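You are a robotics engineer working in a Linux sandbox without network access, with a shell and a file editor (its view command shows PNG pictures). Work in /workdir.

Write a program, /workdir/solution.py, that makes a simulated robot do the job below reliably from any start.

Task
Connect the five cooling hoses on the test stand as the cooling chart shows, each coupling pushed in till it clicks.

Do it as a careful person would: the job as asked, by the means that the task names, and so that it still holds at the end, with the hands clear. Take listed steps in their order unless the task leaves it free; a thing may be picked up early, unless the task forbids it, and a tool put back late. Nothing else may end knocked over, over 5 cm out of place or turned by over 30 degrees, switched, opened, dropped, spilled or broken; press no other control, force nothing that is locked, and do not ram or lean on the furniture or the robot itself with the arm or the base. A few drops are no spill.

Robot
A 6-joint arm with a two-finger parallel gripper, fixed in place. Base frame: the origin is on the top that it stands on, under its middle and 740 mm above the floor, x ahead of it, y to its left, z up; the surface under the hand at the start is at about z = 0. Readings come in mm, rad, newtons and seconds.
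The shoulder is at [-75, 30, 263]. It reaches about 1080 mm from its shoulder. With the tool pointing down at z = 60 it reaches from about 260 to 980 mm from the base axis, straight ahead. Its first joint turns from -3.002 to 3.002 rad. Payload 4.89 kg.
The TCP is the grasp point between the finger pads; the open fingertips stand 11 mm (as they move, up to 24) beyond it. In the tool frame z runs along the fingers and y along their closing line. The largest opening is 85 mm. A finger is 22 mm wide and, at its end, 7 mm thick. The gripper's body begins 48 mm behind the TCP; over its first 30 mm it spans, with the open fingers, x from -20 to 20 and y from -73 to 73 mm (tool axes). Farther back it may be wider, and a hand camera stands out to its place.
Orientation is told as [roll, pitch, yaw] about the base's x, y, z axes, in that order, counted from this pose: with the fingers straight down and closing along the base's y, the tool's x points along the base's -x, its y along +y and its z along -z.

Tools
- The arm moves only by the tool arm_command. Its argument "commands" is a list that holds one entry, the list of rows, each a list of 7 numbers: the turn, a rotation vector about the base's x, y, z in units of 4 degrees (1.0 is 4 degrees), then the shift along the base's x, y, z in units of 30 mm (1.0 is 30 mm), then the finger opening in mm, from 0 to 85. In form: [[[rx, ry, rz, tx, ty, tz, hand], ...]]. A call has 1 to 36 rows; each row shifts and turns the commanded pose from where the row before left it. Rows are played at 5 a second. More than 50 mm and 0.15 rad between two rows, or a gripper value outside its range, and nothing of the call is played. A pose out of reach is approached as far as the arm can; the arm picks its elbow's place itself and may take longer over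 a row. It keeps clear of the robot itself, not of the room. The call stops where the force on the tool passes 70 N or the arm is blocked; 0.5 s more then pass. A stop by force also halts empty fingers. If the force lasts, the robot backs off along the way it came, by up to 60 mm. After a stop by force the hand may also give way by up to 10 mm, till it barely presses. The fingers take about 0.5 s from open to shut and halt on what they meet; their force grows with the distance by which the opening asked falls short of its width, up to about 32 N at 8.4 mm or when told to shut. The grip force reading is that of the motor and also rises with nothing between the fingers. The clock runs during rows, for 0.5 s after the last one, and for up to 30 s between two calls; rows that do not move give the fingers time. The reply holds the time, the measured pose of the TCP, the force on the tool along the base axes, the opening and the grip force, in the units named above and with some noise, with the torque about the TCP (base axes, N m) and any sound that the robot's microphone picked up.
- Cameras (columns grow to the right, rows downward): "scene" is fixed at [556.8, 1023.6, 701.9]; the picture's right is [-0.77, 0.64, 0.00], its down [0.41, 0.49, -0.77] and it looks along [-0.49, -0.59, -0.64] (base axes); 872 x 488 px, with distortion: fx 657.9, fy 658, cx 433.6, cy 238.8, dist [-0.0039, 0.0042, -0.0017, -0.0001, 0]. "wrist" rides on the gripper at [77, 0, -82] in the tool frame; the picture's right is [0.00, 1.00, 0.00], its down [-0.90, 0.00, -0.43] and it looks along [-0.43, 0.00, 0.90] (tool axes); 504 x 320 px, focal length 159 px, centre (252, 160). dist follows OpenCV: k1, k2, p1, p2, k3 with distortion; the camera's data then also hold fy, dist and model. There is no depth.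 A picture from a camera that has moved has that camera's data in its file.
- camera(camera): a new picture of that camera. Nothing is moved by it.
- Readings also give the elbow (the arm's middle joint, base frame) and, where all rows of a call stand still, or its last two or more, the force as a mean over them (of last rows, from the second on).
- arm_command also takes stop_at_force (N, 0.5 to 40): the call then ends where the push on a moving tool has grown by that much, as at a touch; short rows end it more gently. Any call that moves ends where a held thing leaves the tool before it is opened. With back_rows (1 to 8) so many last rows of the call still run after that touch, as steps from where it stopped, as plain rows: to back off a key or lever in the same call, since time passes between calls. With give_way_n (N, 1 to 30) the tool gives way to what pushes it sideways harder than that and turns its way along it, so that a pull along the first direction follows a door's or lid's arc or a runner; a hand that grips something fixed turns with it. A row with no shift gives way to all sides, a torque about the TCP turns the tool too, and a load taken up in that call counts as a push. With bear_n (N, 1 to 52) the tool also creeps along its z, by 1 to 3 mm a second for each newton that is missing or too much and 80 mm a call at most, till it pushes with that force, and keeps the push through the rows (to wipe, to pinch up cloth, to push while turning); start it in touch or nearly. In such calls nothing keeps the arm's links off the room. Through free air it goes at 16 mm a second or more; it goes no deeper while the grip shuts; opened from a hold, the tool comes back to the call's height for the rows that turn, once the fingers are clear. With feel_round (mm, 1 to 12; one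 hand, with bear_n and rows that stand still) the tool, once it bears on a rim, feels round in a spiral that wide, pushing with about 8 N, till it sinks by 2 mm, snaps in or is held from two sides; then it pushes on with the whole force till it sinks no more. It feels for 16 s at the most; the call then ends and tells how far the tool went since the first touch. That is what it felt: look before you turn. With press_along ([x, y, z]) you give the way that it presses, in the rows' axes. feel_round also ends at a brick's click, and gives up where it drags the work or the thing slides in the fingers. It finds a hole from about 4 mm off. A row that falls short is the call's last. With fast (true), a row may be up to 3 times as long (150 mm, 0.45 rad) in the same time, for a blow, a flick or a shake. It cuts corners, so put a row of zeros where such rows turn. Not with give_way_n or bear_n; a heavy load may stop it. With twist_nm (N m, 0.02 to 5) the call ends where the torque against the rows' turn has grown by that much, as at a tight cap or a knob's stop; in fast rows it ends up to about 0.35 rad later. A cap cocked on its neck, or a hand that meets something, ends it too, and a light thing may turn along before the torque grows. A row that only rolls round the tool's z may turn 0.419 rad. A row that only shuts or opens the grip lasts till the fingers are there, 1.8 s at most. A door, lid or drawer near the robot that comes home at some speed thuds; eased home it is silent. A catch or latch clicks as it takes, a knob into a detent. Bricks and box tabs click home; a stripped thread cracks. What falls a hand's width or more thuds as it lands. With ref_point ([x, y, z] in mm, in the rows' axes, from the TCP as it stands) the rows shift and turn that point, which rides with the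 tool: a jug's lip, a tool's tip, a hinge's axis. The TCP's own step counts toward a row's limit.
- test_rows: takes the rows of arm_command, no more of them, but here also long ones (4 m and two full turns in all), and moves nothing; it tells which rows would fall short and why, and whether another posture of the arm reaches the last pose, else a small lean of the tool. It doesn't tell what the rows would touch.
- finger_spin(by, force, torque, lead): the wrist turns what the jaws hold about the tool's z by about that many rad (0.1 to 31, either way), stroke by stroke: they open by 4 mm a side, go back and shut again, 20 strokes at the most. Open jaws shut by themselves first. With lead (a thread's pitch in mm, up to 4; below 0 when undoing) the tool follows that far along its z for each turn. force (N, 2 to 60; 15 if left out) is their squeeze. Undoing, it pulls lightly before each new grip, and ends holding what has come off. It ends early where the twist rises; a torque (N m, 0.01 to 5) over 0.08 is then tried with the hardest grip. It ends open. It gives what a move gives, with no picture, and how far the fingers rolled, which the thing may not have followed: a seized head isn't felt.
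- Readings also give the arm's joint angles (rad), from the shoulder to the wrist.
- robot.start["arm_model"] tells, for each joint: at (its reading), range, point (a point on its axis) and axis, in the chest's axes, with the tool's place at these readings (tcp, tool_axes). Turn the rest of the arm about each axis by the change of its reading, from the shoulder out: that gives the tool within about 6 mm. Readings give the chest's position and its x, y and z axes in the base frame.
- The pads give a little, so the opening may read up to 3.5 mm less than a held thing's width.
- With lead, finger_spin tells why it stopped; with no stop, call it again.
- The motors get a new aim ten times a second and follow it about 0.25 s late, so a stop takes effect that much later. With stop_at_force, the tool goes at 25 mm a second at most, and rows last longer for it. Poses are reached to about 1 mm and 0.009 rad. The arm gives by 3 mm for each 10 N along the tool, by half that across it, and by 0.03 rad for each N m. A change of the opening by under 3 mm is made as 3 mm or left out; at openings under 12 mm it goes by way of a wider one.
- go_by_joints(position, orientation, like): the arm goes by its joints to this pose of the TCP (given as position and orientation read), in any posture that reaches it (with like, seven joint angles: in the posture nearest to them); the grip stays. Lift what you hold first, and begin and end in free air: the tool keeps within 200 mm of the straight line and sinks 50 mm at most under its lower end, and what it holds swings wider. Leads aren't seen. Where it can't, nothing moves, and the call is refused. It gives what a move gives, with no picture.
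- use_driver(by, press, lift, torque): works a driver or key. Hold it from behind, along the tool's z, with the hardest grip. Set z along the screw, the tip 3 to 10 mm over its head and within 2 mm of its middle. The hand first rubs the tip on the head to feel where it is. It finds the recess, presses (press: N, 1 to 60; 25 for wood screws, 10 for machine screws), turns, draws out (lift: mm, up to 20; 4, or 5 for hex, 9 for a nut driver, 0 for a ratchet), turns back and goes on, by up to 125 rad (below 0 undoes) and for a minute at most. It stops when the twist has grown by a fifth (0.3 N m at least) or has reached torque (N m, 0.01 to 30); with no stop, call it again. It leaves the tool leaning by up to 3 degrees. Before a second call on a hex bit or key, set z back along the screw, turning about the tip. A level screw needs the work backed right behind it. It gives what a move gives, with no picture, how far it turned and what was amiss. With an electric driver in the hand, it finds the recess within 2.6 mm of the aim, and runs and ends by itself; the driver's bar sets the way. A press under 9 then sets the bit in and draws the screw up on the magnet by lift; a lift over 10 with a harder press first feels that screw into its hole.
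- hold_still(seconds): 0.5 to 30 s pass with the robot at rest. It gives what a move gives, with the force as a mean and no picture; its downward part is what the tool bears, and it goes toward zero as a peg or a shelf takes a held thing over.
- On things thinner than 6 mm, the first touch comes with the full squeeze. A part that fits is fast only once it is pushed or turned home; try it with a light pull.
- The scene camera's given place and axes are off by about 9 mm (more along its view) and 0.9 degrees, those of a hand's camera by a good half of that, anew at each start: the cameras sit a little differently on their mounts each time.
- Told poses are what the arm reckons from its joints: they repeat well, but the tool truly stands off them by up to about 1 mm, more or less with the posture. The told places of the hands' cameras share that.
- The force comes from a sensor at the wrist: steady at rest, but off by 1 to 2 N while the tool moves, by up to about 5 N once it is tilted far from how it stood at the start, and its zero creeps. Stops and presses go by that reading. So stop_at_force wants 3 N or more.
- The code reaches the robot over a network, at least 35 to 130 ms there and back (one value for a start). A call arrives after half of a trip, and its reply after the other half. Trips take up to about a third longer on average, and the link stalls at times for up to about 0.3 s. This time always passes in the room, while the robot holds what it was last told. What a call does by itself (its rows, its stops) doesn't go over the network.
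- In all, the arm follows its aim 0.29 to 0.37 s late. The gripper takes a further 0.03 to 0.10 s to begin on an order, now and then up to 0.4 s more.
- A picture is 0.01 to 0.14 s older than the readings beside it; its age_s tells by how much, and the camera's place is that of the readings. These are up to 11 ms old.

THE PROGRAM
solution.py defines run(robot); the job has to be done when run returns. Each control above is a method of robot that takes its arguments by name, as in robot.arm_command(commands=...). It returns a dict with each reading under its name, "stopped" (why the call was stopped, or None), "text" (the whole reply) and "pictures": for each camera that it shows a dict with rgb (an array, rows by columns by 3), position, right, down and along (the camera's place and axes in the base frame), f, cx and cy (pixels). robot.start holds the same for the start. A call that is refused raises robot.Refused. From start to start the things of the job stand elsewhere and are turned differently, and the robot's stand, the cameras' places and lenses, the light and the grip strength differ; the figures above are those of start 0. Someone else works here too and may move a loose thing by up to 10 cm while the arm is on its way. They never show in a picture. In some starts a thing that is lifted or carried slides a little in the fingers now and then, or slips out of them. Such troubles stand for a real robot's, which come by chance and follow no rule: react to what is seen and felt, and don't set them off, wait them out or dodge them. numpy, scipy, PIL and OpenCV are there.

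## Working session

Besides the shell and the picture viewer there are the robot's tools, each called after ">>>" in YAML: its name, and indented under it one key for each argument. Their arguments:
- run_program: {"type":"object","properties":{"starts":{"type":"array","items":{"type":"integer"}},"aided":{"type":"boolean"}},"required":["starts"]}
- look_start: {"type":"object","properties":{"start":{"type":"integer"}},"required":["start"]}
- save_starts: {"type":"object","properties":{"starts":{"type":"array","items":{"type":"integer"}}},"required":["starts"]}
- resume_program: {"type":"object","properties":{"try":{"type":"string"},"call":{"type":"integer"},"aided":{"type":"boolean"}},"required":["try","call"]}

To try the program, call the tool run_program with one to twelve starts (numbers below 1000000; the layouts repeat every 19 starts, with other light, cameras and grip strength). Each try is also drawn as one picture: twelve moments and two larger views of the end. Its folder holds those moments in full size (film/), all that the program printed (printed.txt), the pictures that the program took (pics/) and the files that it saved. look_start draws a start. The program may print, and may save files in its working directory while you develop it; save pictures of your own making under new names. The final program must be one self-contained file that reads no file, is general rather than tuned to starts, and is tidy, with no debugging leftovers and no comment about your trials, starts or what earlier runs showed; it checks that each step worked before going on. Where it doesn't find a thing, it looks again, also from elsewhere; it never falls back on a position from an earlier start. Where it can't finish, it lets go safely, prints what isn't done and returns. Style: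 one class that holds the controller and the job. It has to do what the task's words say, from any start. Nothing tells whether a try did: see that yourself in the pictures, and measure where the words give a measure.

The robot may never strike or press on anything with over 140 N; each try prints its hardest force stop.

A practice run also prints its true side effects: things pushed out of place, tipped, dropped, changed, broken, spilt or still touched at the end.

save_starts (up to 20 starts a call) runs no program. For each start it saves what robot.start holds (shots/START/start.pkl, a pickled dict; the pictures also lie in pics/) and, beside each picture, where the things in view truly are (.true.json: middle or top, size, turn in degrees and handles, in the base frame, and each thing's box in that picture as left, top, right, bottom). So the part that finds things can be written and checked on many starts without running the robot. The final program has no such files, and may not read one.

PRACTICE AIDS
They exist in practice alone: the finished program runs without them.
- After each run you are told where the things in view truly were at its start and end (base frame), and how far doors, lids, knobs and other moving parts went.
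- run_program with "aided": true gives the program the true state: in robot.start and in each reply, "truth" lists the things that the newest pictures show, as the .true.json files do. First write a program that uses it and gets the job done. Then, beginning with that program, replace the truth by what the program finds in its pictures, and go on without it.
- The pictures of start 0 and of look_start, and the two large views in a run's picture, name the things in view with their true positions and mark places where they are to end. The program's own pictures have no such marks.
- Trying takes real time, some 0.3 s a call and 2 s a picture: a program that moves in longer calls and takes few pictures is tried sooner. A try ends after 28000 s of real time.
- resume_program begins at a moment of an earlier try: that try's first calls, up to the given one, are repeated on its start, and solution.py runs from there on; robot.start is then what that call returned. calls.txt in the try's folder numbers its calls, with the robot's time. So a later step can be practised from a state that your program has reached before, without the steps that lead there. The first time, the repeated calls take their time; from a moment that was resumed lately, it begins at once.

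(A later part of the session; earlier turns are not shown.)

```bash
cd /workdir && cat src/30_find.py
```

```text
    # ---------------------------------------------------------------- finding hoses and couplings

    def balance_white(self, views):
        """Takes the hand camera's colour cast from the white labels on the stand."""
        spots = self.world(lattice(np.add.outer(PORT_S, np.arange(-14, 15, 7)).ravel(), [-29.5, -19.5], [45]))
        rgb = np.vstack([self.sample(view, view.rgb * view.free[..., None], spots) for view in views])
        rgb = rgb[(rgb.max(1) < 250) & (rgb.min(1) > 20)]
        if len(rgb) > 20:
            rgb = rgb[rgb.min(1) >= np.percentile(rgb.min(1), 60)]
            self.balance = np.median(rgb[:, 1:2] / rgb, axis=0).astype(np.float32)

    def find_edge(self, views):
        """Finds the bench's front edge, where its warm tone gives way to the floor."""
        across = np.arange(-70.0, -330.0, -2.0)
        spots = self.world(lattice(across, np.arange(0, 420, 10), [0])[:, [1, 0, 2]]).reshape(len(across), -1, 3)
        floor, seen = np.zeros((2, len(across)))
        for view in views:
            rgb, free = self.sample(view, view.rgb * self.balance, spots), self.sample(view, view.free, spots) > 0.99
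            floor += (free & (rgb[..., 2] > 0.97 * rgb[..., 1])).sum(1)
            seen += free.sum(1)
        beyond = np.cumsum(((2 * floor - seen) / np.maximum(seen, 10))[::-1])[::-1]
        self.edge = across[np.argmax(beyond)] if beyond.max() > 3 else BENCH[2]

    @staticmethod
    def box_depth(origin, rays, box):
        """The depth at which each ray enters a box; infinite where it misses."""
        rays = np.where(np.abs(rays) < 1e-6, 1e-6, rays)
        low, high = [(np.float32(box[k::2] - origin)) / rays for k in (0, 1)]
        enter, leave = np.minimum(low, high), np.maximum(low, high)
        enter = np.maximum(np.maximum(enter[..., 0], enter[..., 1]), enter[..., 2])
        leave = np.minimum(np.minimum(leave[..., 0], leave[..., 1]), leave[..., 2])
        return np.where((enter < leave) & (enter > 0), enter, np.inf)

    def backdrop(self, view):
        """How far each pixel sees, whether it would show the bare bench, and whether it would show a block."""
        columns, rows = np.meshgrid(*[np.arange(size) for size in view.free.shape[::-1]])
        pixels = (np.dstack([columns, rows]) - view.centre) / view.focal
        view.rays = np.float32(np.dstack([pixels, np.ones_like(rows)]) @ view.rotation.T)
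        origin, rays = self.on_stand(view.position), view.rays @ np.float32(self.stand.rotation)
        parts = [self.box_depth(origin, rays, box) for box in STAND_BOXES]
        fixed = parts + [self.box_depth(view.position, view.rays, box) for box in MOUNT_BOXES]
        if self.chart is not None:
            frame = turn(UP * self.chart[2]) @ turn([self.chart[3], 0, 0])
            fixed.append(self.box_depth((view.position - (*self.chart[:2], 4)) @ frame, view.rays @ np.float32(frame),
                                        (-CHART_SIZE[0] / 2 - 6, CHART_SIZE[0] / 2 + 6, -4, CHART_SIZE[1] + 9, -4, 0)))
        depth = np.min(fixed, axis=0)
        bench = np.isfinite(self.box_depth(origin, rays, (*BENCH[:2], self.edge, BENCH[3], -1, 0))) & np.isinf(depth)
        blocks = np.isfinite(np.min([parts[k] for k in WARM_PARTS], axis=0))
        charted = np.isfinite(fixed[-1]) & (self.chart is not None)
        grow = np.ones((5, 5), np.uint8)
        return (np.float32(np.minimum(depth, 5000)), cv2.erode(np.float32(bench), grow),
                cv2.dilate(np.float32(blocks), grow), cv2.dilate(np.float32(charted), grow))

    def classify(self, view):
        """Works out how much each pixel looks like each hose and like brass, and where the backdrop does too."""
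        if view.maps is not None:
            return
        view.depth, bench, blocks, charted = self.backdrop(view)
        rgb = cv2.GaussianBlur(view.rgb * np.float32(self.balance), (0, 0), 0.6)
        total = rgb.sum(2) + 15
        redness, warmth = (rgb[..., 0] - rgb[..., 1]) / total, (rgb[..., 1] - rgb[..., 2]) / total
        bare = (bench * view.free > 0) & (warmth > 0.02) & (warmth < 0.11)
        level, tint = (np.median(total[bare]), np.median(warmth[bare])) if bare.sum() > 500 else (380, 0.06)
        light = total / level
        warm = ramp(warmth - 0.6 * np.maximum(redness - 0.1, 0), 0.10, 0.17) * ramp(redness, -0.10, -0.05)
        maps = {"blue": ramp(-warmth - 0.5 * redness, 0.10, 0.22),
                "yellow": warm * ramp(warmth - redness + 0.1 * np.clip(light - 0.9, 0, 0.5), 0.135, 0.185),
                "green": ramp(-redness, 0.05, 0.17) * ramp(warmth, 0.03, 0.08),
                "white": (ramp(tint - warmth + 0.02 * np.clip(light - 1, 0, 1), 0.022, 0.045) * ramp(light, 0.7, 1.0)
                          * ramp(warmth, -0.05, -0.03) * ramp(-np.abs(redness), -0.08, -0.05)),
                "red": ramp(redness - 2 * np.abs(warmth), 0.04, 0.20)}
        maps["white"] *= 1 - cv2.dilate(maps["blue"], np.ones((5, 5)))
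        brass = warm * ramp(redness - warmth - 0.04 * np.minimum(light - 1, 0), -0.225, -0.175)
        view.maps = np.float32(np.dstack([maps[colour] for colour in COLOURS] + [brass]))
        view.glare = np.float32(ramp(light, 1.35, 1.6))
        vague = {"white": 1 - bench, "yellow": np.maximum(blocks, charted), "red": np.maximum(blocks / 2, charted)}
        view.vague = np.dstack([vague.get(colour, charted) for colour in COLOURS] + [vague["yellow"]])

    def carve(self, views, points):
        """For each point and colour, how well all the pictures agree that there is something of that colour."""
        votes, weights, witnesses = np.zeros((3, len(points), BRASS + 1), np.float32)
        for view in views:
            self.classify(view)
            depth = (points - view.position) @ view.rotation[:, 2]
            free, limit = self.sample(view, np.dstack([view.free, view.depth]), points).T
            seen = np.flatnonzero((free > 0.99) & (depth < limit + 3) & (depth > 60))
            if len(seen):
                maps, vague = self.sample(view, view.maps, points[seen]), self.sample(view, view.vague, points[seen])
                covered = (maps * (1 - vague)).max(1, keepdims=True) * (1 - maps)
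                weight = (1 - 0.7 * vague * maps) * (1 - 0.7 * covered)
                votes[seen] += weight * np.log(0.95 * maps + 0.05)
                weights[seen] += weight
                witnesses[seen] += maps * (1 - vague)
        return np.exp(votes / np.maximum(weights, 1e-3)) * ramp(weights, 0.3, 0.6), witnesses

    def hull(self, views, box=BENCH):
        """Carves a grid over a box of the stand frame."""
        ranges = [np.arange(low, high, VOXEL) + VOXEL / 2 for low, high in zip(box[::2], box[1::2])]
        points = np.float32(self.world(lattice(*ranges)))
        shape = tuple(len(values) for values in ranges)
        agree, witnesses = np.zeros((2, len(points), BRASS + 1), np.float32)
        hinted = np.zeros(len(points), np.float32)
        for view in views:
            self.classify(view)
            hinted += self.sample(view, view.maps.max(2) * view.free, points)
        chosen = np.flatnonzero(hinted > 1.0)
        agree[chosen], witnesses[chosen] = self.carve(views, points[chosen])
        return Record(points=points.reshape(shape + (3,)), agree=agree.reshape(shape + (-1,)),
                      sure=(agree * ramp(witnesses, 0.9, 1.5)).reshape(shape + (-1,)))

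    def patch(self, view, colour, centre, axis):
        """The pixels round a coupling: their rays, what they show and how far they may be trusted."""
        self.classify(view)
        channel = COLOURS.index(colour)
        middle, depth = self.project(view, centre + 9 * axis)
        if depth < 60:
            return None
        size = np.linalg.norm(centre + 9 * axis - view.position) / depth * 46 * view.focal / depth
        window = tuple(slice(max(int(at - size), 0), max(int(at + size), 0)) for at in middle[::-1])
        rays, blur = unit(view.rays[window].reshape(-1, 3)), 1.2 * depth / view.focal
        near = np.max(self.cover(view.position, rays, centre, axis, blur, grow=5.0), axis=0) > 0.5
        near &= (view.free[window].ravel() > 0.99) & (view.depth[window].ravel() > depth - 8)
        if near.sum() < 30:
            return None
        maps, vague, glare = view.maps[window], view.vague[window], view.glare[window]
        own, pale = maps[..., channel], [COLOURS.index(name) for name in ("yellow", "white") if name != colour]
        metal = np.maximum(maps[..., BRASS] * (1 - own), (maps * (1 - vague))[..., pale].max(2) * glare)
        body = ndimage.grey_closing(np.minimum(own + metal, 1), 4)
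        foreign = np.delete(maps * (1 - vague), [channel, BRASS], axis=2).max(2)
        doubt = np.maximum(own * vague[..., channel], metal * vague[..., BRASS])
        shine = glare * (own if colour in ("white", "yellow") else 0)
        layers = {"own": own, "metal": body - own if colour != "yellow" else metal, "body": body, "shine": shine,
                  "doubt": doubt, "trust": 1 - 0.8 * foreign * (1 - maps[..., BRASS])}
        return Record(origin=view.position, rays=rays[near], blur=blur,
                      **{name: layer.ravel()[near] for name, layer in layers.items()})

    @staticmethod
    def cover(origin, rays, centre, axis, blur, grow=0.0):
        """How much of each ray's pixel the hose's stub, the sleeve, the nut and the stem each fill."""
        offset = origin - centre
        cosine = rays @ axis
        sine = np.sqrt(np.maximum(1 - cosine ** 2, 1e-3))
        miss = np.abs(rays @ np.cross(axis, offset)) / sine
        along = offset @ axis + cosine * (cosine * (offset @ axis) - rays @ offset) / sine ** 2
        shares = []
        for start, end, radius in (STUB, SLEEVE, NUT, STEM):
            slack = np.sqrt(np.maximum((radius + grow) ** 2 - miss ** 2, 0)) * np.abs(cosine)
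            start -= 10 * (start == STUB[0] and not grow)
            inside = np.minimum(along - start, end + 2.5 * grow * (end == STEM[1]) + grow - along) * sine + slack
            shares.append(ramp(radius + grow - miss, -blur, blur) * ramp(inside, -blur, blur))
        return shares

    def compare(self, patch, centre, axis):
        """What a coupling would show against what the patch shows: (drawn, seen, weight) for plastic, brass, both."""
        stub, sleeve, nut, stem = self.cover(patch.origin, patch.rays, centre, axis, patch.blur)
        plastic, metal = np.minimum(stub + sleeve, 1), np.minimum(nut + stem, 1)
        body = np.maximum(np.maximum(stub, stem), np.minimum(sleeve + nut, 1))
        plastic = plastic if (patch.origin - centre) @ axis < NUT[0] else body - metal
        plastic = np.clip(plastic, 0, body)
        metal = body - plastic
        weight = patch.trust * (1 - 0.85 * patch.doubt * (1 - body)) * (1 - 0.5 * patch.shine * metal)
        return np.array([[plastic, metal, body], [patch.own, patch.metal, patch.body], [weight, weight / 2, weight]])

    @staticmethod
    def descend(misses, count, steps=7):
        """Least squares from zero for values in mm, by damped Gauss-Newton steps of limited length."""
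        values = np.zeros(count)
        now = misses(values)
        for _ in range(steps):
            slopes = np.array([(misses(values + step) - now) / 0.3 for step in np.eye(count) * 0.3])
            step = -np.linalg.solve(slopes @ slopes.T + 0.02 * np.eye(count), slopes @ now)
            tries = [values + step * min(share, 3 / max(np.abs(step).max(), 1e-6)) for share in (0.4, 1.0, 2.0)]
            results = [misses(trial) for trial in tries]
            best = int(np.argmin([result @ result for result in results]))
            if results[best] @ results[best] > 0.999 * (now @ now):
                break
            values, now = tries[best], results[best]
        return values

    def overlap(self, patches, centre, axis):
        """From 0 to 1: how well a coupling's plastic, its brass and its outline all match the patches."""
        drawn, seen, weight = np.concatenate([self.compare(patch, centre, axis) for patch in patches], axis=2)
        shared = (weight * np.minimum(drawn, seen)).sum(1)
        scores = shared / np.maximum((weight * np.maximum(drawn, seen)).sum(1), 20)
        scores[1] = shared[1] / max((weight[1] * drawn[1]).sum(), 20)
        return float(np.prod(scores) ** (2 / 3))

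    @staticmethod
    def clearances(centre, axis):
        """How high the sleeve's end, the nut's end and the tip of a coupling are over the bench."""
        level = np.hypot(axis[0], axis[1])
        return centre[2] + axis[2] * np.array([SLEEVE[0], NUT[1], STEM[1] - 3.5]) - (7.5 * level, 7.5 * level, 3.5)

    def fit_coupling(self, views, colour, centre, axis, rounds=2):
        """Fits a coupling's place and direction to the pictures that show it best."""
        def placed(values):
            return centre + values[:3] - 6 * frame @ values[3:] / 20, unit(axis + frame @ values[3:] / 20)

        def misses(values):
            drawn, seen, weight = np.concatenate([self.compare(patch, *placed(values)) for patch in patches], axis=2)
            sunk = np.minimum(self.clearances(*placed(values)), 0)
            return np.concatenate([((drawn - seen) * weight).ravel(), 3 * sunk])

        score = 0.0
        for _ in range(rounds):
            patches = [self.patch(view, colour, centre, axis) for view in views]
            patches = sorted(filter(None, patches), key=lambda patch: patch.blur)[:4]
            if len(patches) < 2:
                return Record(colour=colour, centre=centre, axis=axis, score=0.0)
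            frame = axes(axis, np.cross(axis, (0.3, 0.2, 1)))[:, :2]
            centre, axis = placed(self.descend(misses, 5))
            score = self.overlap(patches, centre, axis)
            if score < 0.2:
                break
        return Record(colour=colour, centre=centre, axis=axis, score=score)

    def guesses(self, hull, colour):
        """Likely (centre, axis) of couplings in a hull: a thick piece of the colour with brass ahead of it."""
        channel = COLOURS.index(colour)
        own, brass = [ndimage.gaussian_filter((hull.agree[..., k] + hull.sure[..., k]) / 2, 0.9, mode="constant")
                      for k in (channel, BRASS)]
        rank = own * ndimage.maximum_filter(brass, 9) * (ndimage.maximum_filter(
            np.maximum(hull.sure[..., channel], hull.sure[..., BRASS]), 9) > 0.6)
        cells = np.argwhere(rank > 0.04)
        cells = cells[np.argsort(-rank[tuple(cells.T)])[:3000]]
        count = np.arange(300) + 0.5
        ways = heading(count * 2.39996, np.arcsin(count / 150 - 1))

        def along(volume, distance):
            spots = cells[:, None] + ways * distance / VOXEL
            return ndimage.map_coordinates(volume, spots.reshape(-1, 3).T, order=1).reshape(spots.shape[:2])

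        if not len(cells):
            return []
        fits = (own[tuple(cells.T)][:, None] * along(brass, 16) * (along(brass, 27) + 0.1) * (along(own, -16) + 0.05)
                * (1.05 - along(own, 17)))
        centres, found = np.float64(hull.points[tuple(cells.T)]), []
        while fits.max() > 0.002 and len(found) < 7:
            cell, way = np.unravel_index(np.argmax(fits), fits.shape)
            found.append((centres[cell], self.stand.rotation @ ways[way]))
            fits[np.ix_(np.linalg.norm(centres - centres[cell], axis=1) < 20, ways @ ways[way] > -0.2)] = 0
        return found

    def couplings(self, views, hull, colours):
        """The loose couplings of these hoses that the pictures show, the surest first."""
        taken = [self.port(number) + UP * height for number in self.plugged for height in (7, SEATED)]
        found = [self.fit_coupling(views, colour, centre, axis) for colour in colours
                 for centre, axis in self.guesses(hull, colour)
                 if all(np.linalg.norm(centre - spot) > 14 for spot in taken)]
        kept = []
        for end in sorted(found, key=lambda end: -end.score):
            spots = [end.centre, end.centre + 16 * end.axis]
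            rivals = [other for other in kept if other.colour == end.colour]
            if (end.score > 0.33 and len(rivals) < max(len(self.open_ports(end.colour)), 1)
                    and all(np.linalg.norm(end.centre - other.centre) > 45 for other in rivals)
                    and not (taken and spatial.distance.cdist(spots, taken).min() < 12)):
                kept.append(end)
                taken += spots
        return kept

    @staticmethod
    def hose_line(hull, colour):
        """Points along the middle of a hose, as far as the hull shows it."""
        sure = hull.sure[..., COLOURS.index(colour)]
        labels, _ = ndimage.label(ndimage.binary_dilation(sure > 0.45), np.ones((3, 3, 3)))
        sizes = np.bincount(labels[sure > 0.45], minlength=labels.max() + 1)
        chosen = (sure > 0.45) & (sizes[labels] >= 14)
        points, weights = np.float64(hull.points[chosen]), sure[chosen] ** 3
        if not len(points):
            return points
        tree = spatial.cKDTree(points)
        for _ in range(2):
            points = np.array([np.average(tree.data[near], axis=0, weights=weights[near])
                               for near in tree.query_ball_point(points, 9.5)])
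        return points[np.unique(np.round(points / 2.5), axis=0, return_index=True)[1]]

    def traced(self, colour, points):
        """Of the points that look like a hose, the run that joins its couplings, or that hangs on its one coupling."""
        anchors = ([end.centre - 12 * end.axis for end in self.ends if end.colour == colour]
                   + [self.port(number) + UP * (SEATED + 12) for number in self.plugged if self.plugged[number] == colour])
        if not anchors or not len(points):
            return points
        points = np.vstack(anchors[:2] + [points])
        hops = spatial.distance.cdist(points, points)
        if len(anchors) == 1:
            labels = sparse.csgraph.connected_components(hops < 16)[1]
            return points[labels == labels[0]]
        before = sparse.csgraph.dijkstra(hops ** 2 + 9, indices=0, return_predecessors=True)[1]
        run, at = [], 1
        while at:
            hop = hops[at, before[at]]
            run.append(np.linspace(points[at], points[before[at]], int(hop / 3) + 2)[:-1 if hop < 60 else 1])
            at = before[at]
        return np.vstack(run)

    def map_hoses(self, views, colours, box=BENCH):
        """Notes where the hoses run inside a box, and where the loose couplings of some of them are."""
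        def inside(points):
            local = self.on_stand(points)
            return ((local > box[::2]) & (local < box[1::2])).all(-1)

        hull = self.hull(views, box)
        found = self.couplings(views, hull, colours)
        self.ends = found + [end for end in self.ends if end.colour not in colours and self.open_ports(end.colour)]
        for colour, points in self.lines.items():
            self.lines[colour] = self.traced(colour, np.vstack([points[~inside(points)], self.hose_line(hull, colour)]))
        return found

    def burden(self, colour):
        """How many other loose hoses lie on top of this one."""
        def between_couplings(name):
            points = self.lines[name]
            for end in self.ends:
                points = points[np.linalg.norm(points - end.centre, axis=1) > 20]
            return points

        own, count = between_couplings(colour), 0
        for other in COLOURS:
            points = between_couplings(other)
            if other != colour and len(self.open_ports(other)) == 2 and len(own) and len(points):
                distance = spatial.distance.cdist(own[:, :2], points[:, :2])
                if distance.min() < 9:
                    near = distance < distance.min() + 14
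                    count += points[near.any(0), 2].mean() > own[near.any(1), 2].mean() + 2
        return count
```

```bash
cd /workdir && cat src/40_hand.py
```

```text
    # ---------------------------------------------------------------- taking a coupling

    @staticmethod
    def holding(grip, centre, axis, side):
        """The tool pose at which the held coupling has this centre and axis, with the hand on the given side of it."""
        rotation = axes(axis, side) @ axes(grip.axis, np.cross(grip.axis, (0, 1, 0))).T
        return centre - rotation @ grip.centre, rotation

    def grasp_poses(self, end):
        """Ways to have a sleeve between the pads, just behind the nut, with the fingertips clear of the bench."""
        shut = self.hand_boxes(15.0)
        frame = axes(end.axis, UP + 0.3 * self.front() * abs(end.axis[2]))
        for roll in np.radians([0] + [sign * k for k in (4, 8, 13, 20, *range(30, 181, 15)) for sign in (1, -1)]):
            side = frame @ heading(roll)
            for slant in np.radians([86, 80, 74, 66, 58]):
                axis = np.array([-np.sin(slant), 0, np.cos(slant)])
                for depth in (8.0, 6.0, 4.5, 3.2, 2.2, 1.2, 0.3):
                    grip = Record(colour=end.colour, axis=axis, centre=np.array([-11, 0, 23.7 - depth]) - 7.5 * axis)
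                    pose = self.holding(grip, end.centre, end.axis, side)
                    heights = self.heights(pose, shut)
                    if heights[0] > 0.9 and heights[1:].min() > 2 and heights[4:].min() > 12:
                        yield Record(grip=grip, pose=pose, side=side, slant=slant, depth=depth)
                        break

    def plan_grasp(self, end, near=None):
        """The roomiest good grasp of a coupling, or None. With `near`, only grasps much like that one count."""
        solids, loose = within(self.solids(), end.centre, 420), within(self.loose_things(end), end.centre, 300)
        upright = turn(unit(np.cross(end.axis, -UP)) * np.arccos(np.clip(-end.axis[2], -1, 1)))
        options = []
        for grasp in self.grasp_poses(end):
            if near is not None and np.linalg.norm(turn_between(near.pose[1], grasp.pose[1])) > 0.3:
                continue
            twist = np.arccos(np.clip(upright @ grasp.side @ self.front(), -1, 1))
            flaws = (1.2 * max(3.2 - grasp.depth, 0) + 6 * abs(grasp.slant - 1.35) + 1.5 * twist * (end.axis[2] < -0.5)
                     + 3 * abs(grasp.pose[1][2, 1]))
            options.append((flaws, grasp))
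        best = None
        for flaws, grasp in sorted(options, key=lambda option: option[0]):
            if (best is not None and flaws > best.cost) or self.solve(grasp.pose) is None:
                continue
            for opening, offset in ((32, 0), (26, 0), (26, 2.5), (26, -2.5), (22, 0), (32, 5.5), (32, -5.5)):
                pose = shifted(grasp.pose, offset * grasp.pose[1][:, 1])
                boxes, way = self.hand_boxes(opening), [backed_off(pose, back) for back in (0, 12, 30, 60)]
                swept = boxes.copy()
                swept[0, 2] = 0
                room = min(self.gap(step, boxes, solids) for step in way)
                if room < 1.0 or self.heights(pose, boxes).min() < 0.6:
                    continue
                play = min(self.gap(step, swept, loose) for step in way)
                cost = (flaws + max(5 - room, 0) + 1.2 * max(3 - play, 0)
                        + 0.5 * max(7 - (opening - 17) / 2 + abs(offset), 0) + 0.15 * abs(offset))
                if (best is None or cost < best.cost) and self.passable(way[::3], 0.5, 0.0, solids, opening):
                    best = Record(**{**vars(grasp), "pose": pose}, opening=opening, cost=cost, end=end)
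        return best

    def look_closely(self, grasp):
        """Measures the coupling afresh, from aside and from just before the grasp, and returns the grasp to make."""
        end = grasp.end
        self.opening = float(grasp.opening)
        ready = next((pose for pose in (backed_off(grasp.pose, back) for back in (55, 75, 100, 130, 170))
                      if self.passable([pose], obstacles=self.obstacles(end))), None)
        if ready is None:
            raise Setback(f"no room for the hand before the {end.colour} coupling")
        self.opening = 45.0
        views = []
        for swing in ((0.55, 0, 0), (-0.55, 0, 0), (0, 0.5, 0), (0, -0.5, 0), (0.35, 0, 0), (-0.35, 0, 0)):
            spin = turn(ready[1] @ swing)
            aside = backed_off((end.centre + spin @ (ready[0] - end.centre), spin @ ready[1]), 10)
            if len(views) < 2 and self.travel(aside):
                views.append(self.snap())
        self.opening = float(grasp.opening)
        if not self.travel(ready, end):
            raise Setback(f"no clear way to the {end.colour} coupling")
        views.append(self.snap())
        seen = self.fit_coupling(views, end.colour, end.centre, end.axis, rounds=3)
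        last = self.patch(views[-1], end.colour, seen.centre, seen.axis)
        self.dbg('close', seen, last and self.overlap([last], seen.centre, seen.axis))  #DBG
        if seen.score < 0.3 or last is None or self.overlap([last], seen.centre, seen.axis) < 0.2:
            raise Setback(f"the {end.colour} coupling is not where it was seen")
        end.centre, end.axis = seen.centre, seen.axis
        better = self.plan_grasp(end, grasp)
        if better is None:
            raise Setback(f"no room to take the {end.colour} coupling")
        return better

    def take(self, grasp):
        """Closes the fingers on a coupling."""
        colour = grasp.grip.colour
        self.opening = float(grasp.opening)
        self.move([backed_off(grasp.pose, 45), backed_off(grasp.pose, 24)])
        short = self.feel(grasp.pose, 3.0, 6)
        if short > 2.0:
            self.play([backed_off(grasp.pose, 55)])
            raise Setback(f"the fingers met something {short:.0f} mm before the {colour} coupling")
        self.set_opening(0)
        self.held, self.way_back = grasp.grip, []
        self.dbg('taken', grasp.cost, grasp.opening, np.degrees(grasp.slant), grasp.depth, self.width, short)  #DBG
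        self.lines[colour] = np.zeros((0, 3))
        self.ends = [end for end in self.ends if end.colour != colour]
        if not 13.0 < self.width < 18.3:
            raise Setback(f"the fingers did not close on the {colour} coupling alone")

    def let_go(self):
        """Opens the fingers a little and draws them straight back."""
        self.held = None
        self.set_opening(max(self.width + 11, 26))
        clear = backed_off(self.aim, 30)
        self.play(self.line(self.aim, clear, step=10.0) + self.line(clear, backed_off(clear, 45), step=25.0))

    def put_down(self):
        """Brings what is held back to the bench and lets go of it there."""
        if self.way_back and self.width > 2.5:
            self.play(self.way_back)
        self.let_go()

    # ---------------------------------------------------------------- pushing a coupling into the open

    def openness(self, centre, things):
        """How much room there is round a coupling at this place; tall things take more of it."""
        distance = np.linalg.norm(things[:, :2] - centre[:2], axis=1) - things[:, 3]
        near = (things[:, 2] > 3) & (things[:, 2] < 90)
        return min((distance - 0.4 * things[:, 2])[near].min(initial=45), self.on_stand(centre)[1] - self.edge - 15)

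    def plan_push(self, end):
        """Poses (before, after) for the shut fingertips to push a hemmed-in coupling sideways, or None."""
        solids, middle = within(self.solids(), end.centre, 420), end.centre + 3 * end.axis
        others = np.vstack([solids, within(self.loose_things(end, whole=True), end.centre, 120)])
        boxes, own = self.hand_boxes(0.0), coupling_balls(end.centre, end.axis)
        across = unit(np.cross(UP, end.axis))
        shifts = [side * distance * across for side in (1, -1) for distance in (22, 30, 38)]
        shifts = [shift for shift in shifts
                  if spatial.distance.cdist(np.linspace(middle + shift / 3, middle + shift, 5), solids[:, :3]).min() > 7]
        for shift in sorted(shifts, key=lambda shift: -self.openness(middle + shift, others)):
            if self.openness(middle + shift, others) < self.openness(middle, others) + 8:
                break
            way = unit(shift)
            for level in (max(middle[2] - 4.5, 2.5), middle[2] + 4.2):
                for tilt, slide, flip in lattice([0.15, 0, 0.35, -0.25], [0, -7, 7], [1, -1]):
                    rotation = axes(-np.cos(tilt) * UP - np.sin(tilt) * way, flip * way)
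                    edge = middle + slide * end.axis - (10.5 + 6 * max(tilt, 0)) * way + (level - middle[2]) * UP
                    before = (edge - rotation @ (11 * flip, 0, 23.7), rotation)
                    after = shifted(before, shift + 3 * way)
                    steps = [backed_off(before, 70), backed_off(before, 30), before, after, backed_off(after, 70)]
                    if (self.gap(before, boxes, np.vstack([others, own])) > 0.7
                            and self.passable(steps, 0.7, 1.0, solids, opening=0.0)):
                        return before, after
        return None

    def push_aside(self, end, before, after):
        self.opening = 0.0
        if not any(self.travel(backed_off(before, back), end) for back in (70, 110, 160)):
            raise Setback(f"no clear way to push the {end.colour} coupling")
        self.move([backed_off(before, 22)])
        short = self.feel(before, 2.5, 5)
        if short < 3:
            self.feel(backed_off(after, short + 0.5 * (short > 0)), 4.0, 14)
        self.dbg('pushed', end.colour, short, self.position - after[0], pic=True)  #DBG
        self.play([backed_off(shifted(self.aim, -2 * unit(after[0] - before[0])), 15), backed_off(self.aim, 70)])

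    # ---------------------------------------------------------------- bringing it to its port

    def in_hand(self):
        """Where the held coupling is: (centre, axis, the side that the hand is on)."""
        position, rotation = self.aim
        axis = rotation @ self.held.axis
        return position + rotation @ self.held.centre, axis, np.cross(axis, rotation[:, 1])

    def carry(self, poses):
        """Moves with a coupling in the fingers, and fails if it is lost on the way."""
        stopped = self.play(poses)
        self.way_back = self.came[::-1] + self.way_back
        if self.width < 12.5:
            raise Setback(f"the {self.held.colour} coupling slipped out of the fingers")
        if stopped:
            raise Setback(f"carrying ended early ({stopped})")

    def eased(self, poses, step=24.0):
        """The way through these poses with a gentle start and stop, so that a hanging hose hardly swings."""
        fine = [poses[0]] + self.polyline(poses, step=step / 12, angle=0.1 / 12, about=self.held.centre)
        count = int(np.ceil(len(fine) / 12 * 1.3)) + 2
        pace = np.cumsum(np.minimum(np.sin(np.pi * (np.arange(count) + 0.5) / count) * 2.2, 1))
        return [fine[int(round(share))] for share in pace / pace[-1] * (len(fine) - 1)]

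    def over_port(self, number, side, height, before=0.0):
        """The pose with the held coupling upright and its tip this high over a port, or that far in front of it."""
        centre = self.port(number) + UP * (STEM[1] + height) + before * self.front()
        return self.holding(self.held, centre, -UP, side)

    def side_for(self, number, way):
        """From which side the hand can plug into a port; it leans away from where the hose runs (way: +1 or -1)."""
        solids = self.solids()
        for yaw in sorted(np.arange(-48, 49, 8), key=lambda yaw: abs(yaw + 7 * way)):
            side = turn(UP * np.radians(yaw)) @ self.front()
            poses = [self.over_port(number, side, *place) for place in ((25, 70), (8, 0), (-17, 0))]
            room = min(self.gap(pose, self.hand_boxes(27), solids) for pose in poses + [backed_off(poses[-1], 40)])
            if room > 2 and self.passable(poses, 2.0, 15.0, solids) and self.reachable(poses, hop=True):
                return side
        raise Setback(f"the hand cannot get at {PORT_NAMES[number]}")

    def landing(self, colour, number, way):
        """A clear spot in front of the stand, toward the hose's other port, on which to stand its free end."""
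        spots = lattice(PORT_S[number] + way * np.arange(70, 200, 8), np.arange(-175, -95, 6), [0])
        span = np.hypot(spots[:, 0] - PORT_S[number], spots[:, 1])
        things = np.vstack([self.loose_things(), self.mount])
        room = spatial.distance.cdist(self.world(spots)[:, :2], things[:, :2]) - things[:, 3]
        mount = room[:, -len(self.mount):].min(1)
        merit = (np.minimum(room.min(1), 22) - np.abs(span - 0.25 * HOSE_LENGTH[colour] - 100) / 2.5
                 - np.abs(spots[:, 1] + 125) / 5 - np.maximum(self.edge + 60 - spots[:, 1], 0)
                 - np.maximum(110 - mount, 0) / 2)
        return self.world(spots[np.argmax(merit)])

    def crossings(self, start, goal):
        """Ways from start to goal for the tip of a hanging hose, as (height, waypoints), the best first."""
        things = np.vstack([balls(self.world(box_skin((-36, 454, -40, 50, 0, 62), 20)), 0), self.arches(),
                            self.loose_things()])
        (s0, t0, _), (s1, t1, _) = self.on_stand(start), self.on_stand(goal)
        options = []
        for points in [[(s0, t0), (s1, t1)]] + [[(s0, t0), (s, t0), (s, t1), (s1, t1)] for s in range(60, 480, 40)]:
            points = self.world(np.column_stack([points, np.zeros(len(points))]))
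            track = np.vstack([np.linspace(a, b, 20) for a, b in zip(points, points[1:])])
            near = spatial.distance.cdist(things[:, :2], track[:, :2]).min(1) < 40 + things[:, 3]
            height = (things[near, 2] + things[near, 3]).max(initial=0) + 25
            options.append((height + 0.15 * np.linalg.norm(np.diff(points, axis=0), axis=1).sum(), height, points))
        return [option[1:] for option in sorted(options, key=lambda option: option[0])]

    def hanging(self, spot, along, side, height):
        """The pose at which the held hose hangs over toward `along`, with its free tip this high over a spot."""
        lean = turn(np.cross(UP, along) * HANG_LEAN)
        centre = spot - HANG_OUT * along + UP * (HOSE_LENGTH[self.held.colour] - HANG_SHORT + height)
        return self.holding(self.held, centre, -lean @ UP, lean @ side)

    def bring_first_end(self, middle, number, way):
        """Lifts the hose clear, stands its free end on the bench in front, and brings the held end before its port."""
        colour, along = self.held.colour, way * self.stand.rotation[:, 0]
        side, spot = self.side_for(number, way), self.landing(colour, number, way)
        lifted = shifted(self.aim, 40 * unit(UP + self.in_hand()[2]))
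        lift, solids, obstacles = self.eased([self.aim, lifted], 14.0), self.solids(), self.obstacles()
        for (height, track), upright in ((option, upright) for option in self.crossings(middle, spot)
                                         for upright in (0, 150, 250)):
            hung = [self.hanging(point, along, side, height) for point in track]
            over = self.eased([lifted, raised_to(lifted, upright)] + hung)
            down = self.eased([hung[-1], self.hanging(spot, along, side, -15), self.over_port(number, side, 45, 75)], 16.0)
            high = [pose for pose in over if pose[0][2] > lifted[0][2] + 60]
            if (self.passable(over + down, 4.0, 15.0, solids) and self.passable(high, 0.0, 15.0, obstacles)
                    and self.reachable(lift + over + down)):
                break
        else:
            raise Setback(f"no clear way to carry the {colour} hose")
        self.free_end[colour] = spot
        self.carry(lift)
        self.carry(over + hung[-1:] * 5)
        self.dbg('hang', self.on_stand(spot), height, upright, pic=True)  #DBG
        self.carry(down)
        flat = self.holding(self.held, spot - 0.92 * HOSE_LENGTH[colour] * along + 28 * UP, -along, UP)
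        back = self.eased([self.aim, raised_to(flat, 90), flat], 16.0)
        if self.passable(back, 4.0, 10.0, solids):
            self.way_back = back
        return side

    def bring_second_end(self, number, way):
        """Carries the free end along the front of the stand to its port."""
        centre = self.in_hand()[0]
        side = self.side_for(number, way)
        lifted = shifted(self.aim, UP * max(30, (70 if self.on_stand(centre)[1] < -45 else 130) - centre[2]))
        before = self.over_port(number, side, 25, 75)
        for obstacles in (np.vstack([self.solids(), self.arches(self.held)]), self.solids()):
            for height in (0, 130, 170, 210):
                poses = self.eased([lifted, raised_to(lifted, height), raised_to(before, height), before], 20.0)
                if self.passable(poses, 3.0, 10.0, obstacles) and self.reachable(poses):
                    self.carry(self.eased([self.aim, lifted], 14.0))
                    self.carry(poses)
                    return side
        raise Setback(f"no clear way to carry the {self.held.colour} hose")

    # ---------------------------------------------------------------- plugging it in

    def depth_in(self, number):
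        """How far the held coupling's tip is below the mouth of a port, if it has not moved in the fingers."""
        tip = self.position + self.rotation @ (self.held.centre + STEM[1] * self.held.axis)
        return self.port(number)[2] - tip[2]

    def press(self, idle):
        """Goes a step deeper, giving way to what pushes sideways."""
        self.play([shifted(self.aim, 0.1 * (self.force - idle) * (1, 1, 0) - 2 * UP)])

    def poke(self, number, above):
        """Lowers the tip from a pose over a port and, if it meets the bore, pushes it in; tells whether it met it."""
        self.carry([above] * 3)
        idle, self.heard = self.force, ""
        self.feel(shifted(above, UP * (self.depth_in(number) - 8)), 1.5, 7)
        touch = self.depth_in(number)
        log = []  #DBG
        for step in range(14):
            if "snap" in self.heard or self.force[2] - idle[2] > 42:
                break
            if step == 2 and self.depth_in(number) < min(touch + 1.0, 7.5):
                self.dbg('rim', touch, log)  #DBG
                return False
            self.press(idle)
            log.append('%.1f/%.0f' % (self.depth_in(number), self.force[2] - idle[2]))  #DBG
        self.dbg('in', touch, ' '.join(log), self.force - idle, self.heard, self.width)  #DBG
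        self.play([shifted(self.aim, (self.force - idle) * (0.1, 0.1, 0.18))])
        return True

    def plug(self, number, side):
        """Feels for a port's bore, pushes the held coupling in till it clicks, and lets go."""
        colour, height, jams = self.held.colour, 14.0, 0
        self.carry(self.eased([self.aim, self.over_port(number, side, 20, 30), self.over_port(number, side, height)], 14.0))
        self.dbg('hover', self.snap() and self.in_hand()[0] + 13.5 * self.in_hand()[1], self.width)  #DBG
        for away, sideways in POKES:
            above = shifted(self.over_port(number, side, height), sideways * np.cross(UP, side) - away * side)
            if not self.poke(number, above):
                height = 4 - self.depth_in(number)
            elif "snap" in self.heard:
                self.plugged[number] = colour
                self.let_go()
                return
            else:
                jams += 1
            self.play(self.line(self.aim, raised_to(self.aim, self.over_port(number, side, height)[0][2]), step=6.0))
            if jams == 2:
                break
        self.carry([self.over_port(number, side, 14)])
        raise Setback(f"the {colour} coupling did not click into {PORT_NAMES[number]}")
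```

```bash
cd /workdir && cat src/90_job.py dev/wrap.py dev/off.py dev/rp.py dev/u.py dev/viz.py; ls runs
```

```text
    # ---------------------------------------------------------------- the job

    def open_ports(self, colour):
        return [number for number in self.circuit[colour] if number not in self.plugged]

    def glances(self):
        """Pictures in which to look for the stand: those of the start, then new ones with the hand raised and turned."""
        yield self.snap("scene")
        yield self.snap()
        start = self.aim
        for spin in (0.0, 1.3, -1.3, 2.4, -2.4):
            poses = self.line(self.aim, (raised_to(start, 370)[0], turn(UP * spin) @ start[1]))
            if self.reachable(poses):
                self.move(poses + poses[-1:])
                yield self.snap("scene")
                yield self.snap()

    def get_bearings(self):
        """Finds the stand and the chart, calibrates the hand camera on the ports and reads the chart."""
        self.opening = WIDE
        scene = next((view for view in self.glances() if self.spot_stand(view)), None)
        if scene is None:
            raise Setback("did not find the stand")
        if self.spot_chart(scene) and self.shoulder_room(self.chart) < 25:
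            self.make_room()
        for view in self.look_round([(209, 20, 0, 45, 400, 80)]):
            self.spot_stand(view)
            self.spot_chart(view)
        views = self.look_round([(s, 0, azimuth, elevation, 180, PORT_Z) for s, azimuth, elevation in (
            (330, -45, 60), (330, 0, 80), (90, 0, 80), (90, 45, 60), (150, 80, 80), (330, 80, 80))])
        if not self.calibrate(views):
            raise Setback("did not make out the ports")
        self.balance_white(views)
        if not any(self.spot_chart(view) and self.read_chart(view) for view in self.chart_views()):
            raise Setback("could not read the chart")
        self.dbg('bearings', self.stand.origin, self.stand.top, self.chart, self.circuit)  #DBG

    def survey(self, colours):
        """Pictures the bench and finds the loose couplings of these hoses; after setbacks, from more places."""
        retry = int(max(self.setbacks[colour] for colour in colours))
        behind = retry or any(not len(self.lines[colour]) or (self.on_stand(self.lines[colour])[:, 1] > -30).any()
                              for colour in colours)
        places = [(330, -130, 0, 75, 250), (90, -130, 0, 75, 250), (130, -110, -15, 45, 280), (300, -110, 15, 45, 280)]
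        if behind:
            self.find_chart()
            places += [(330, 100, 0, 80, 270), (90, 100, 0, 80, 270)]
        if retry > 1:
            veer = (25, -25, 50, -50)[retry % 4]
            places += [(s, t, veer, 65, 240) for s, t in ((0, -110), (210, -110), (460, -110), (460, 100), (210, 100))]
        views = self.look_round(places)
        self.find_edge(views)
        self.ends = []
        return self.map_hoses(views, colours)

    def choose(self, ends):
        """The best next move: (end, grasp, None) to take a coupling, or (end, None, push) to push one into the open."""
        def handicap(end):
            failures = sum(np.linalg.norm(end.centre - spot) < 15 for spot in self.tried)
            return (20 * self.burden(end.colour) - 12 * (self.on_stand(end.centre)[1] > 0) + 4 * (end.colour == "white")
                    + 20 * max(0.5 - end.score, 0) + 5 * failures)

        best = (np.inf, None)
        for extra, end in sorted(((handicap(end), end) for end in ends), key=lambda option: option[0]):
            grasp = self.plan_grasp(end) if extra < best[0] else None
            if grasp is not None and extra + grasp.cost < best[0]:
                best = (extra + grasp.cost, (end, grasp, None))
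            push = self.plan_push(end) if extra + 7 < best[0] else None
            if push is not None:
                best = (extra + 7, (end, None, push))
        self.dbg('ends', ' '.join('%s%.2f@%d,%d,%d' % (e.colour[0], e.score, *self.on_stand(e.centre)) for e in ends), best[0], best[1] and (best[1][0].colour, self.on_stand(best[1][0].centre).round(), 'push' if best[1][2] else 'grasp'))  #DBG
        if best[1] is None:
            raise Setback("found no coupling that can be taken")
        return best[1]

    def pick_up(self, ends):
        """Takes the handiest of these couplings and returns it, or pushes one into the open and returns None."""
        end, grasp, push = self.choose(ends)
        self.working_on = [end.colour]
        self.tried.append(end.centre)
        if push is not None:
            self.setbacks[end.colour] += 0.4
            self.push_aside(end, *push)
            return None
        self.take(self.look_closely(grasp))
        return end

    def first_end(self, colours):
        """Picks a hose that lies free and plugs in one of its ends."""
        ends = self.survey(colours)
        end = self.pick_up(ends)
        if end is None:
            return
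        far = next((other.centre for other in ends if other.colour == end.colour and other is not end),
                   end.centre - HOSE_LENGTH[end.colour] * end.axis)
        way = 1 if end.axis @ self.stand.rotation[:, 0] < 0 else -1
        number = self.circuit[end.colour][way < 0]
        self.plug(number, self.bring_first_end((end.centre + far) / 2, number, way))

    def second_end(self, colour):
        """Finds the free end of a hose whose other end is home, and plugs it in."""
        number = self.open_ports(colour)[0]
        s, t, _ = self.on_stand(self.free_end[colour])
        views = self.look_round([(s, t, azimuth, elevation, 230, 30) for azimuth, elevation in ((-30, 40), (0, 65), (30, 40))])
        ends = self.map_hoses(views, [colour], (s - 200, s + 200, BENCH[2], max(t + 100, -20), 0, 200))
        ends = ends or self.survey([colour])
        if ends:
            self.free_end[colour] = ends[0].centre * (1, 1, 0)
        if self.pick_up(ends) is not None:
            self.plug(number, self.bring_second_end(number, 1 if number == self.circuit[colour][0] else -1))

    def looks_plugged(self, views, number):
        """Whether the pictures show a sleeve of the right colour seated on a port."""
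        colour, centre = self.plugged[number], self.port(number) + UP * SEATED
        shown = []
        for view in views:
            self.classify(view)
            spots = centre + np.outer([-6, -2, 2], UP) + 7 * unit((view.position - centre) * (1, 1, 0))
            if self.sample(view, view.free, spots).min() > 0.99:
                shown.append(self.sample(view, view.maps, spots)[:, COLOURS.index(colour)].mean())
        self.dbg('  seated', number, colour, np.array(shown)) if max(shown, default=0) < 0.7 else 0  #DBG
        return max(shown, default=0) > 0.3

    def inspect(self):
        """Looks at all ports, and reopens the job where a port looks empty and its coupling is found lying loose."""
        views = self.look_round([(s, 0, 0, elevation, 260, 60) for s, elevation in ((80, 35), (210, 45), (340, 35))])
        for number in [number for number in self.plugged if not self.looks_plugged(views, number)]:
            for end in self.survey([self.plugged[number]]):
                self.free_end[self.plugged.pop(number)] = end.centre * (1, 1, 0)
                return False
        return True

    def step(self):
        """Does the next part of the job; tells whether there is more to do."""
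        if not self.circuit:
            self.working_on = list(COLOURS)
            self.get_bearings()
            self.setbacks = dict.fromkeys(COLOURS, 0)
        waiting = [colour for colour in COLOURS if self.open_ports(colour) and self.setbacks[colour] < PATIENCE]
        begun = [colour for colour in waiting if len(self.open_ports(colour)) == 1]
        self.working_on = begun[:1] or waiting or list(COLOURS)
        if begun:
            self.second_end(begun[0])
        elif waiting:
            self.first_end(waiting)
        elif self.inspect():
            self.put_chart_back()
            return False
        return True

    def work(self):
        while min(self.setbacks.values()) < PATIENCE:
            try:
                if not self.step():
                    break
            except Setback as setback:
                print("Setback:", setback)
                self.dbg('SETBACK', setback, pic=True)  #DBG
                for colour in self.working_on:
                    self.setbacks[colour] += 1
                if self.held is not None:
                    self.put_down()
        missing = [name for number, name in enumerate(PORT_NAMES) if number not in self.plugged]
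        print("Not connected: " + ", ".join(missing) if missing else "All five hoses are connected.")


def run(robot):
    HoseJob(robot).work()


_run = run
class _Spy:
    def __init__(s, robot):
        s._r = robot; s.start = robot.start; s.Refused = robot.Refused; s.log = [dict(robot.start, _call='start')]; s.truth = robot.start.get('truth'); s.n = 0; s.lines = []
        s.last = robot.start
    def __getattr__(s, name):
        def call(**k):
            s.n += 1
            o = getattr(s._r, name)(**k)
            if 'position' in o: s.last = o
            s.log.append(dict(o, _call=name, _args=k, _n=s.n, _last={q: s.last[q] for q in ('position', 'orientation', 'width', 'time', 'joint angles', 'force', 'text')}))
            for l in o['text'].splitlines():
                if 'leant' in l or 'out of reach, app' in l or 'thud' in l or (l.startswith('stopped') and 'as much as was asked' not in l): s.lines.append(f'[{s.n}] !! ' + l[:160])
            if o.get('truth') is not None: s.truth = o['truth']
            return o
        return call
def _dbg(self, tag, *a, pic=False):
    r = self.robot
    if not hasattr(r, 'n'):
        print(tag, *a); return
    if pic: r.camera(camera='scene'); r.log[-1]['_tag'] = tag
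    tr = ''
    T = lambda col: [t for t in (r.truth or []) if t['name'] == col + ' coupling']
    def nearest(col, p):
        c = T(col)
        return min(c, key=lambda t: np.linalg.norm(t['centre'] - p)) if c else None
    if tag == 'close':
        e = a[0]; t = nearest(e.colour, e.centre + 13.5 * e.axis)
        a = (e.colour, e.score, a[1], 'tilt %.0f' % np.degrees(np.arccos(abs(e.axis[2]))))
        if t: tr = 'err', ((t['centre'] - e.centre - 13.5 * e.axis) @ self.stand.rotation).round(1), t['tilt']
    if tag == 'hover':
        t = nearest(self.held.colour, a[0])
        if t: tr = 'err', ((t['centre'] - a[0]) @ self.stand.rotation).round(1), t['tilt']
        a = a[1:]
    if tag == 'hang':
        tr = [self.on_stand(t['centre']).round() for t in T(self.held.colour)]
    f = lambda x: round(float(x), 2) if isinstance(x, (float, np.floating)) else x
    line = ' '.join(map(str, (f"[{r.n}|{r.last['time']:.0f}]", tag, *map(f, a), tr))).replace('array', '').replace('np.float64', '')
    r.lines.append(line)
HoseJob.dbg = _dbg
def run(robot):
    import pickle
    np.set_printoptions(precision=2, suppress=True, linewidth=200)
    spy = _Spy(robot)
    try:
        _run(spy)
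    finally:
        open('dbg.txt', 'w').write('\n'.join(spy.lines) + '\n')
        pickle.dump(spy.log, open('log.pkl', 'wb'))
import sys,time; sys.path.insert(0,'/workdir/dev')
from u import *
from core import *
np.set_printoptions(precision=2, suppress=True, linewidth=200)
S=pickle.load(open('/workdir/dev/surv.pkl','rb'))
def job(s):
    d=S[s]; j=HoseJob(Record(start=d['start'])); j.stand=d['stand']; j.lens_fault=d['fault']; j.chart=np.append(d['chart'][:3],np.radians(60)) if getattr(j,'LEAN4',1) else d['chart']
    V=[]
    for p in d['P']:
        j.note(p['_last']); V.append(j.make_view(p))
    return j,V,d['truth']
from off import *
def replay(run,st):
    """calibrated job from a run's log; returns job, log, wrist pictures"""
    L=load(run,st); j=HoseJob(Record(start=L[0])); P=pics(L)
    j.circuit={'blue':[1,4],'yellow':[0,2],'green':[3,6],'white':[7,8],'red':[5,9]}
    sc=j.make_view(L[0]['pictures']['scene'],False); j.spot_stand(sc); j.spot_chart(sc)
    VV=[view(j,p) for p in P[1:9]]
    j.spot_stand(VV[0]); j.calibrate(VV[1:7]); j.balance_white(VV[1:7]); j.spot_chart(view(j,P[8]))
    return j,L,P
def view(j,p):
    j.note(p['_last']); return j.make_view(p)
CC={'blue':(0,80,255),'yellow':(255,230,0),'green':(0,200,0),'white':(255,255,255),'red':(255,0,0)}
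def plan(j,k=.7):
    im=np.full((int(620*k),int(820*k),3),60,np.uint8); f=lambda p:(int((p[0]+180)*k),int((360-p[1])*k))
    for p in j.on_stand(j.fixtures[:,:3]): cv2.circle(im,f(p),0,(110,110,110),-1)
    for c,pts in j.lines.items():
        for p in j.on_stand(pts): cv2.circle(im,f(p),1,CC[c],-1)
    for e in j.ends: cv2.line(im,f(j.on_stand(e.centre-9*e.axis)),f(j.on_stand(e.centre+35*e.axis)),(255,0,255),2)
    return im
import pickle,cv2,numpy as np,json,glob,os
from scipy.spatial.transform import Rotation as Rot
def rundir(run,start=None):
    return sorted(glob.glob(f'/workdir/runs/{int(run):03d}_start{"*" if start is None else start}'))[0]
def load(run,start=None):
    return pickle.load(open(rundir(run,start)+'/log.pkl','rb'))
def pics(L,c='wrist'): return [dict(o['pictures'][c],_last=o.get('_last',o),_n=o.get('_n',0),truth=o.get('truth')) for o in L if c in o.get('pictures',{})]
def camR(p): return np.column_stack([p['right'],p['down'],p['along']])
def ray(p,u,v):
    d=camR(p)@np.array([(u-p['cx'])/p['f'],(v-p['cy'])/p['f'],1]); return d/np.linalg.norm(d)
def proj(p,X):
    q=(np.asarray(X,float)-p['position'])@camR(p); return np.stack([q[...,0]/q[...,2]*p['f']+p['cx'],q[...,1]/q[...,2]*p['f']+p['cy']],-1)
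def sheet(ims,cols,path,scale=1,labels=None):
    ims=[cv2.resize(np.ascontiguousarray(i[...,::-1]),None,fx=scale,fy=scale,interpolation=cv2.INTER_CUBIC if scale>1 else cv2.INTER_AREA) for i in ims]
    h=max(i.shape[0] for i in ims);w=max(i.shape[1] for i in ims)
    rows=(len(ims)+cols-1)//cols
    out=np.zeros((h*rows,w*cols,3),np.uint8)
    for k,i in enumerate(ims):
        cv2.putText(i,str(labels[k] if labels else k),(4,18),0,0.6,(255,0,255),2)
        out[k//cols*h:k//cols*h+i.shape[0],k%cols*w:k%cols*w+i.shape[1]]=i
    cv2.imwrite(path,out)
from core import *
def tile(j,v,c,half=28,scale=4):
    j.classify(v)
    px=j.project(v,c.centre+9*c.axis)[0]; x,y=px.round().astype(int)
    cc=np.array([(0,80,255),(255,230,0),(0,200,0),(255,255,255),(255,0,0),(150,80,0)])
    m=(np.clip((v.maps*(1-.6*v.vague))@cc,0,255)*v.free[...,None]+(1-v.free[...,None])*40).astype(np.uint8)
    M=np.array([[scale,0,-(x-half)*scale+(scale-1)/2],[0,scale,-(y-half)*scale+(scale-1)/2]],float); n=2*half*scale
    uu,vv=np.meshgrid((np.arange(n)-(scale-1)/2)/scale+x-half,(np.arange(n)-(scale-1)/2)/scale+y-half)
    rays=unit(np.dstack([(uu-v.centre[0])/v.focal,(vv-v.centre[1])/v.focal,np.ones_like(uu)])@v.rotation.T).reshape(-1,3)
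    cov=j.cover(v.position,rays,c.centre,c.axis,.1); out=[]
    for im in (v.rgb,m):
        t=cv2.warpAffine(np.ascontiguousarray(im),M,(n,n),flags=cv2.INTER_LINEAR)
        for k in cov:
            cs,_=cv2.findContours((k.reshape(n,n)>.5).astype(np.uint8),cv2.RETR_LIST,cv2.CHAIN_APPROX_NONE); cv2.drawContours(t,cs,-1,(255,0,255),1)
        out.append(t)
    return out
002_start5
003_start5
004_start5
005_start5
006_start8
007_start0
007_start10
007_start2
007_start4
007_start6
007_start7
008_start1
008_start11
008_start12
008_start13
008_start14
008_start15
008_start16
008_start17
008_start18
008_start3
008_start8
008_start9
009_start5
009_start9
```

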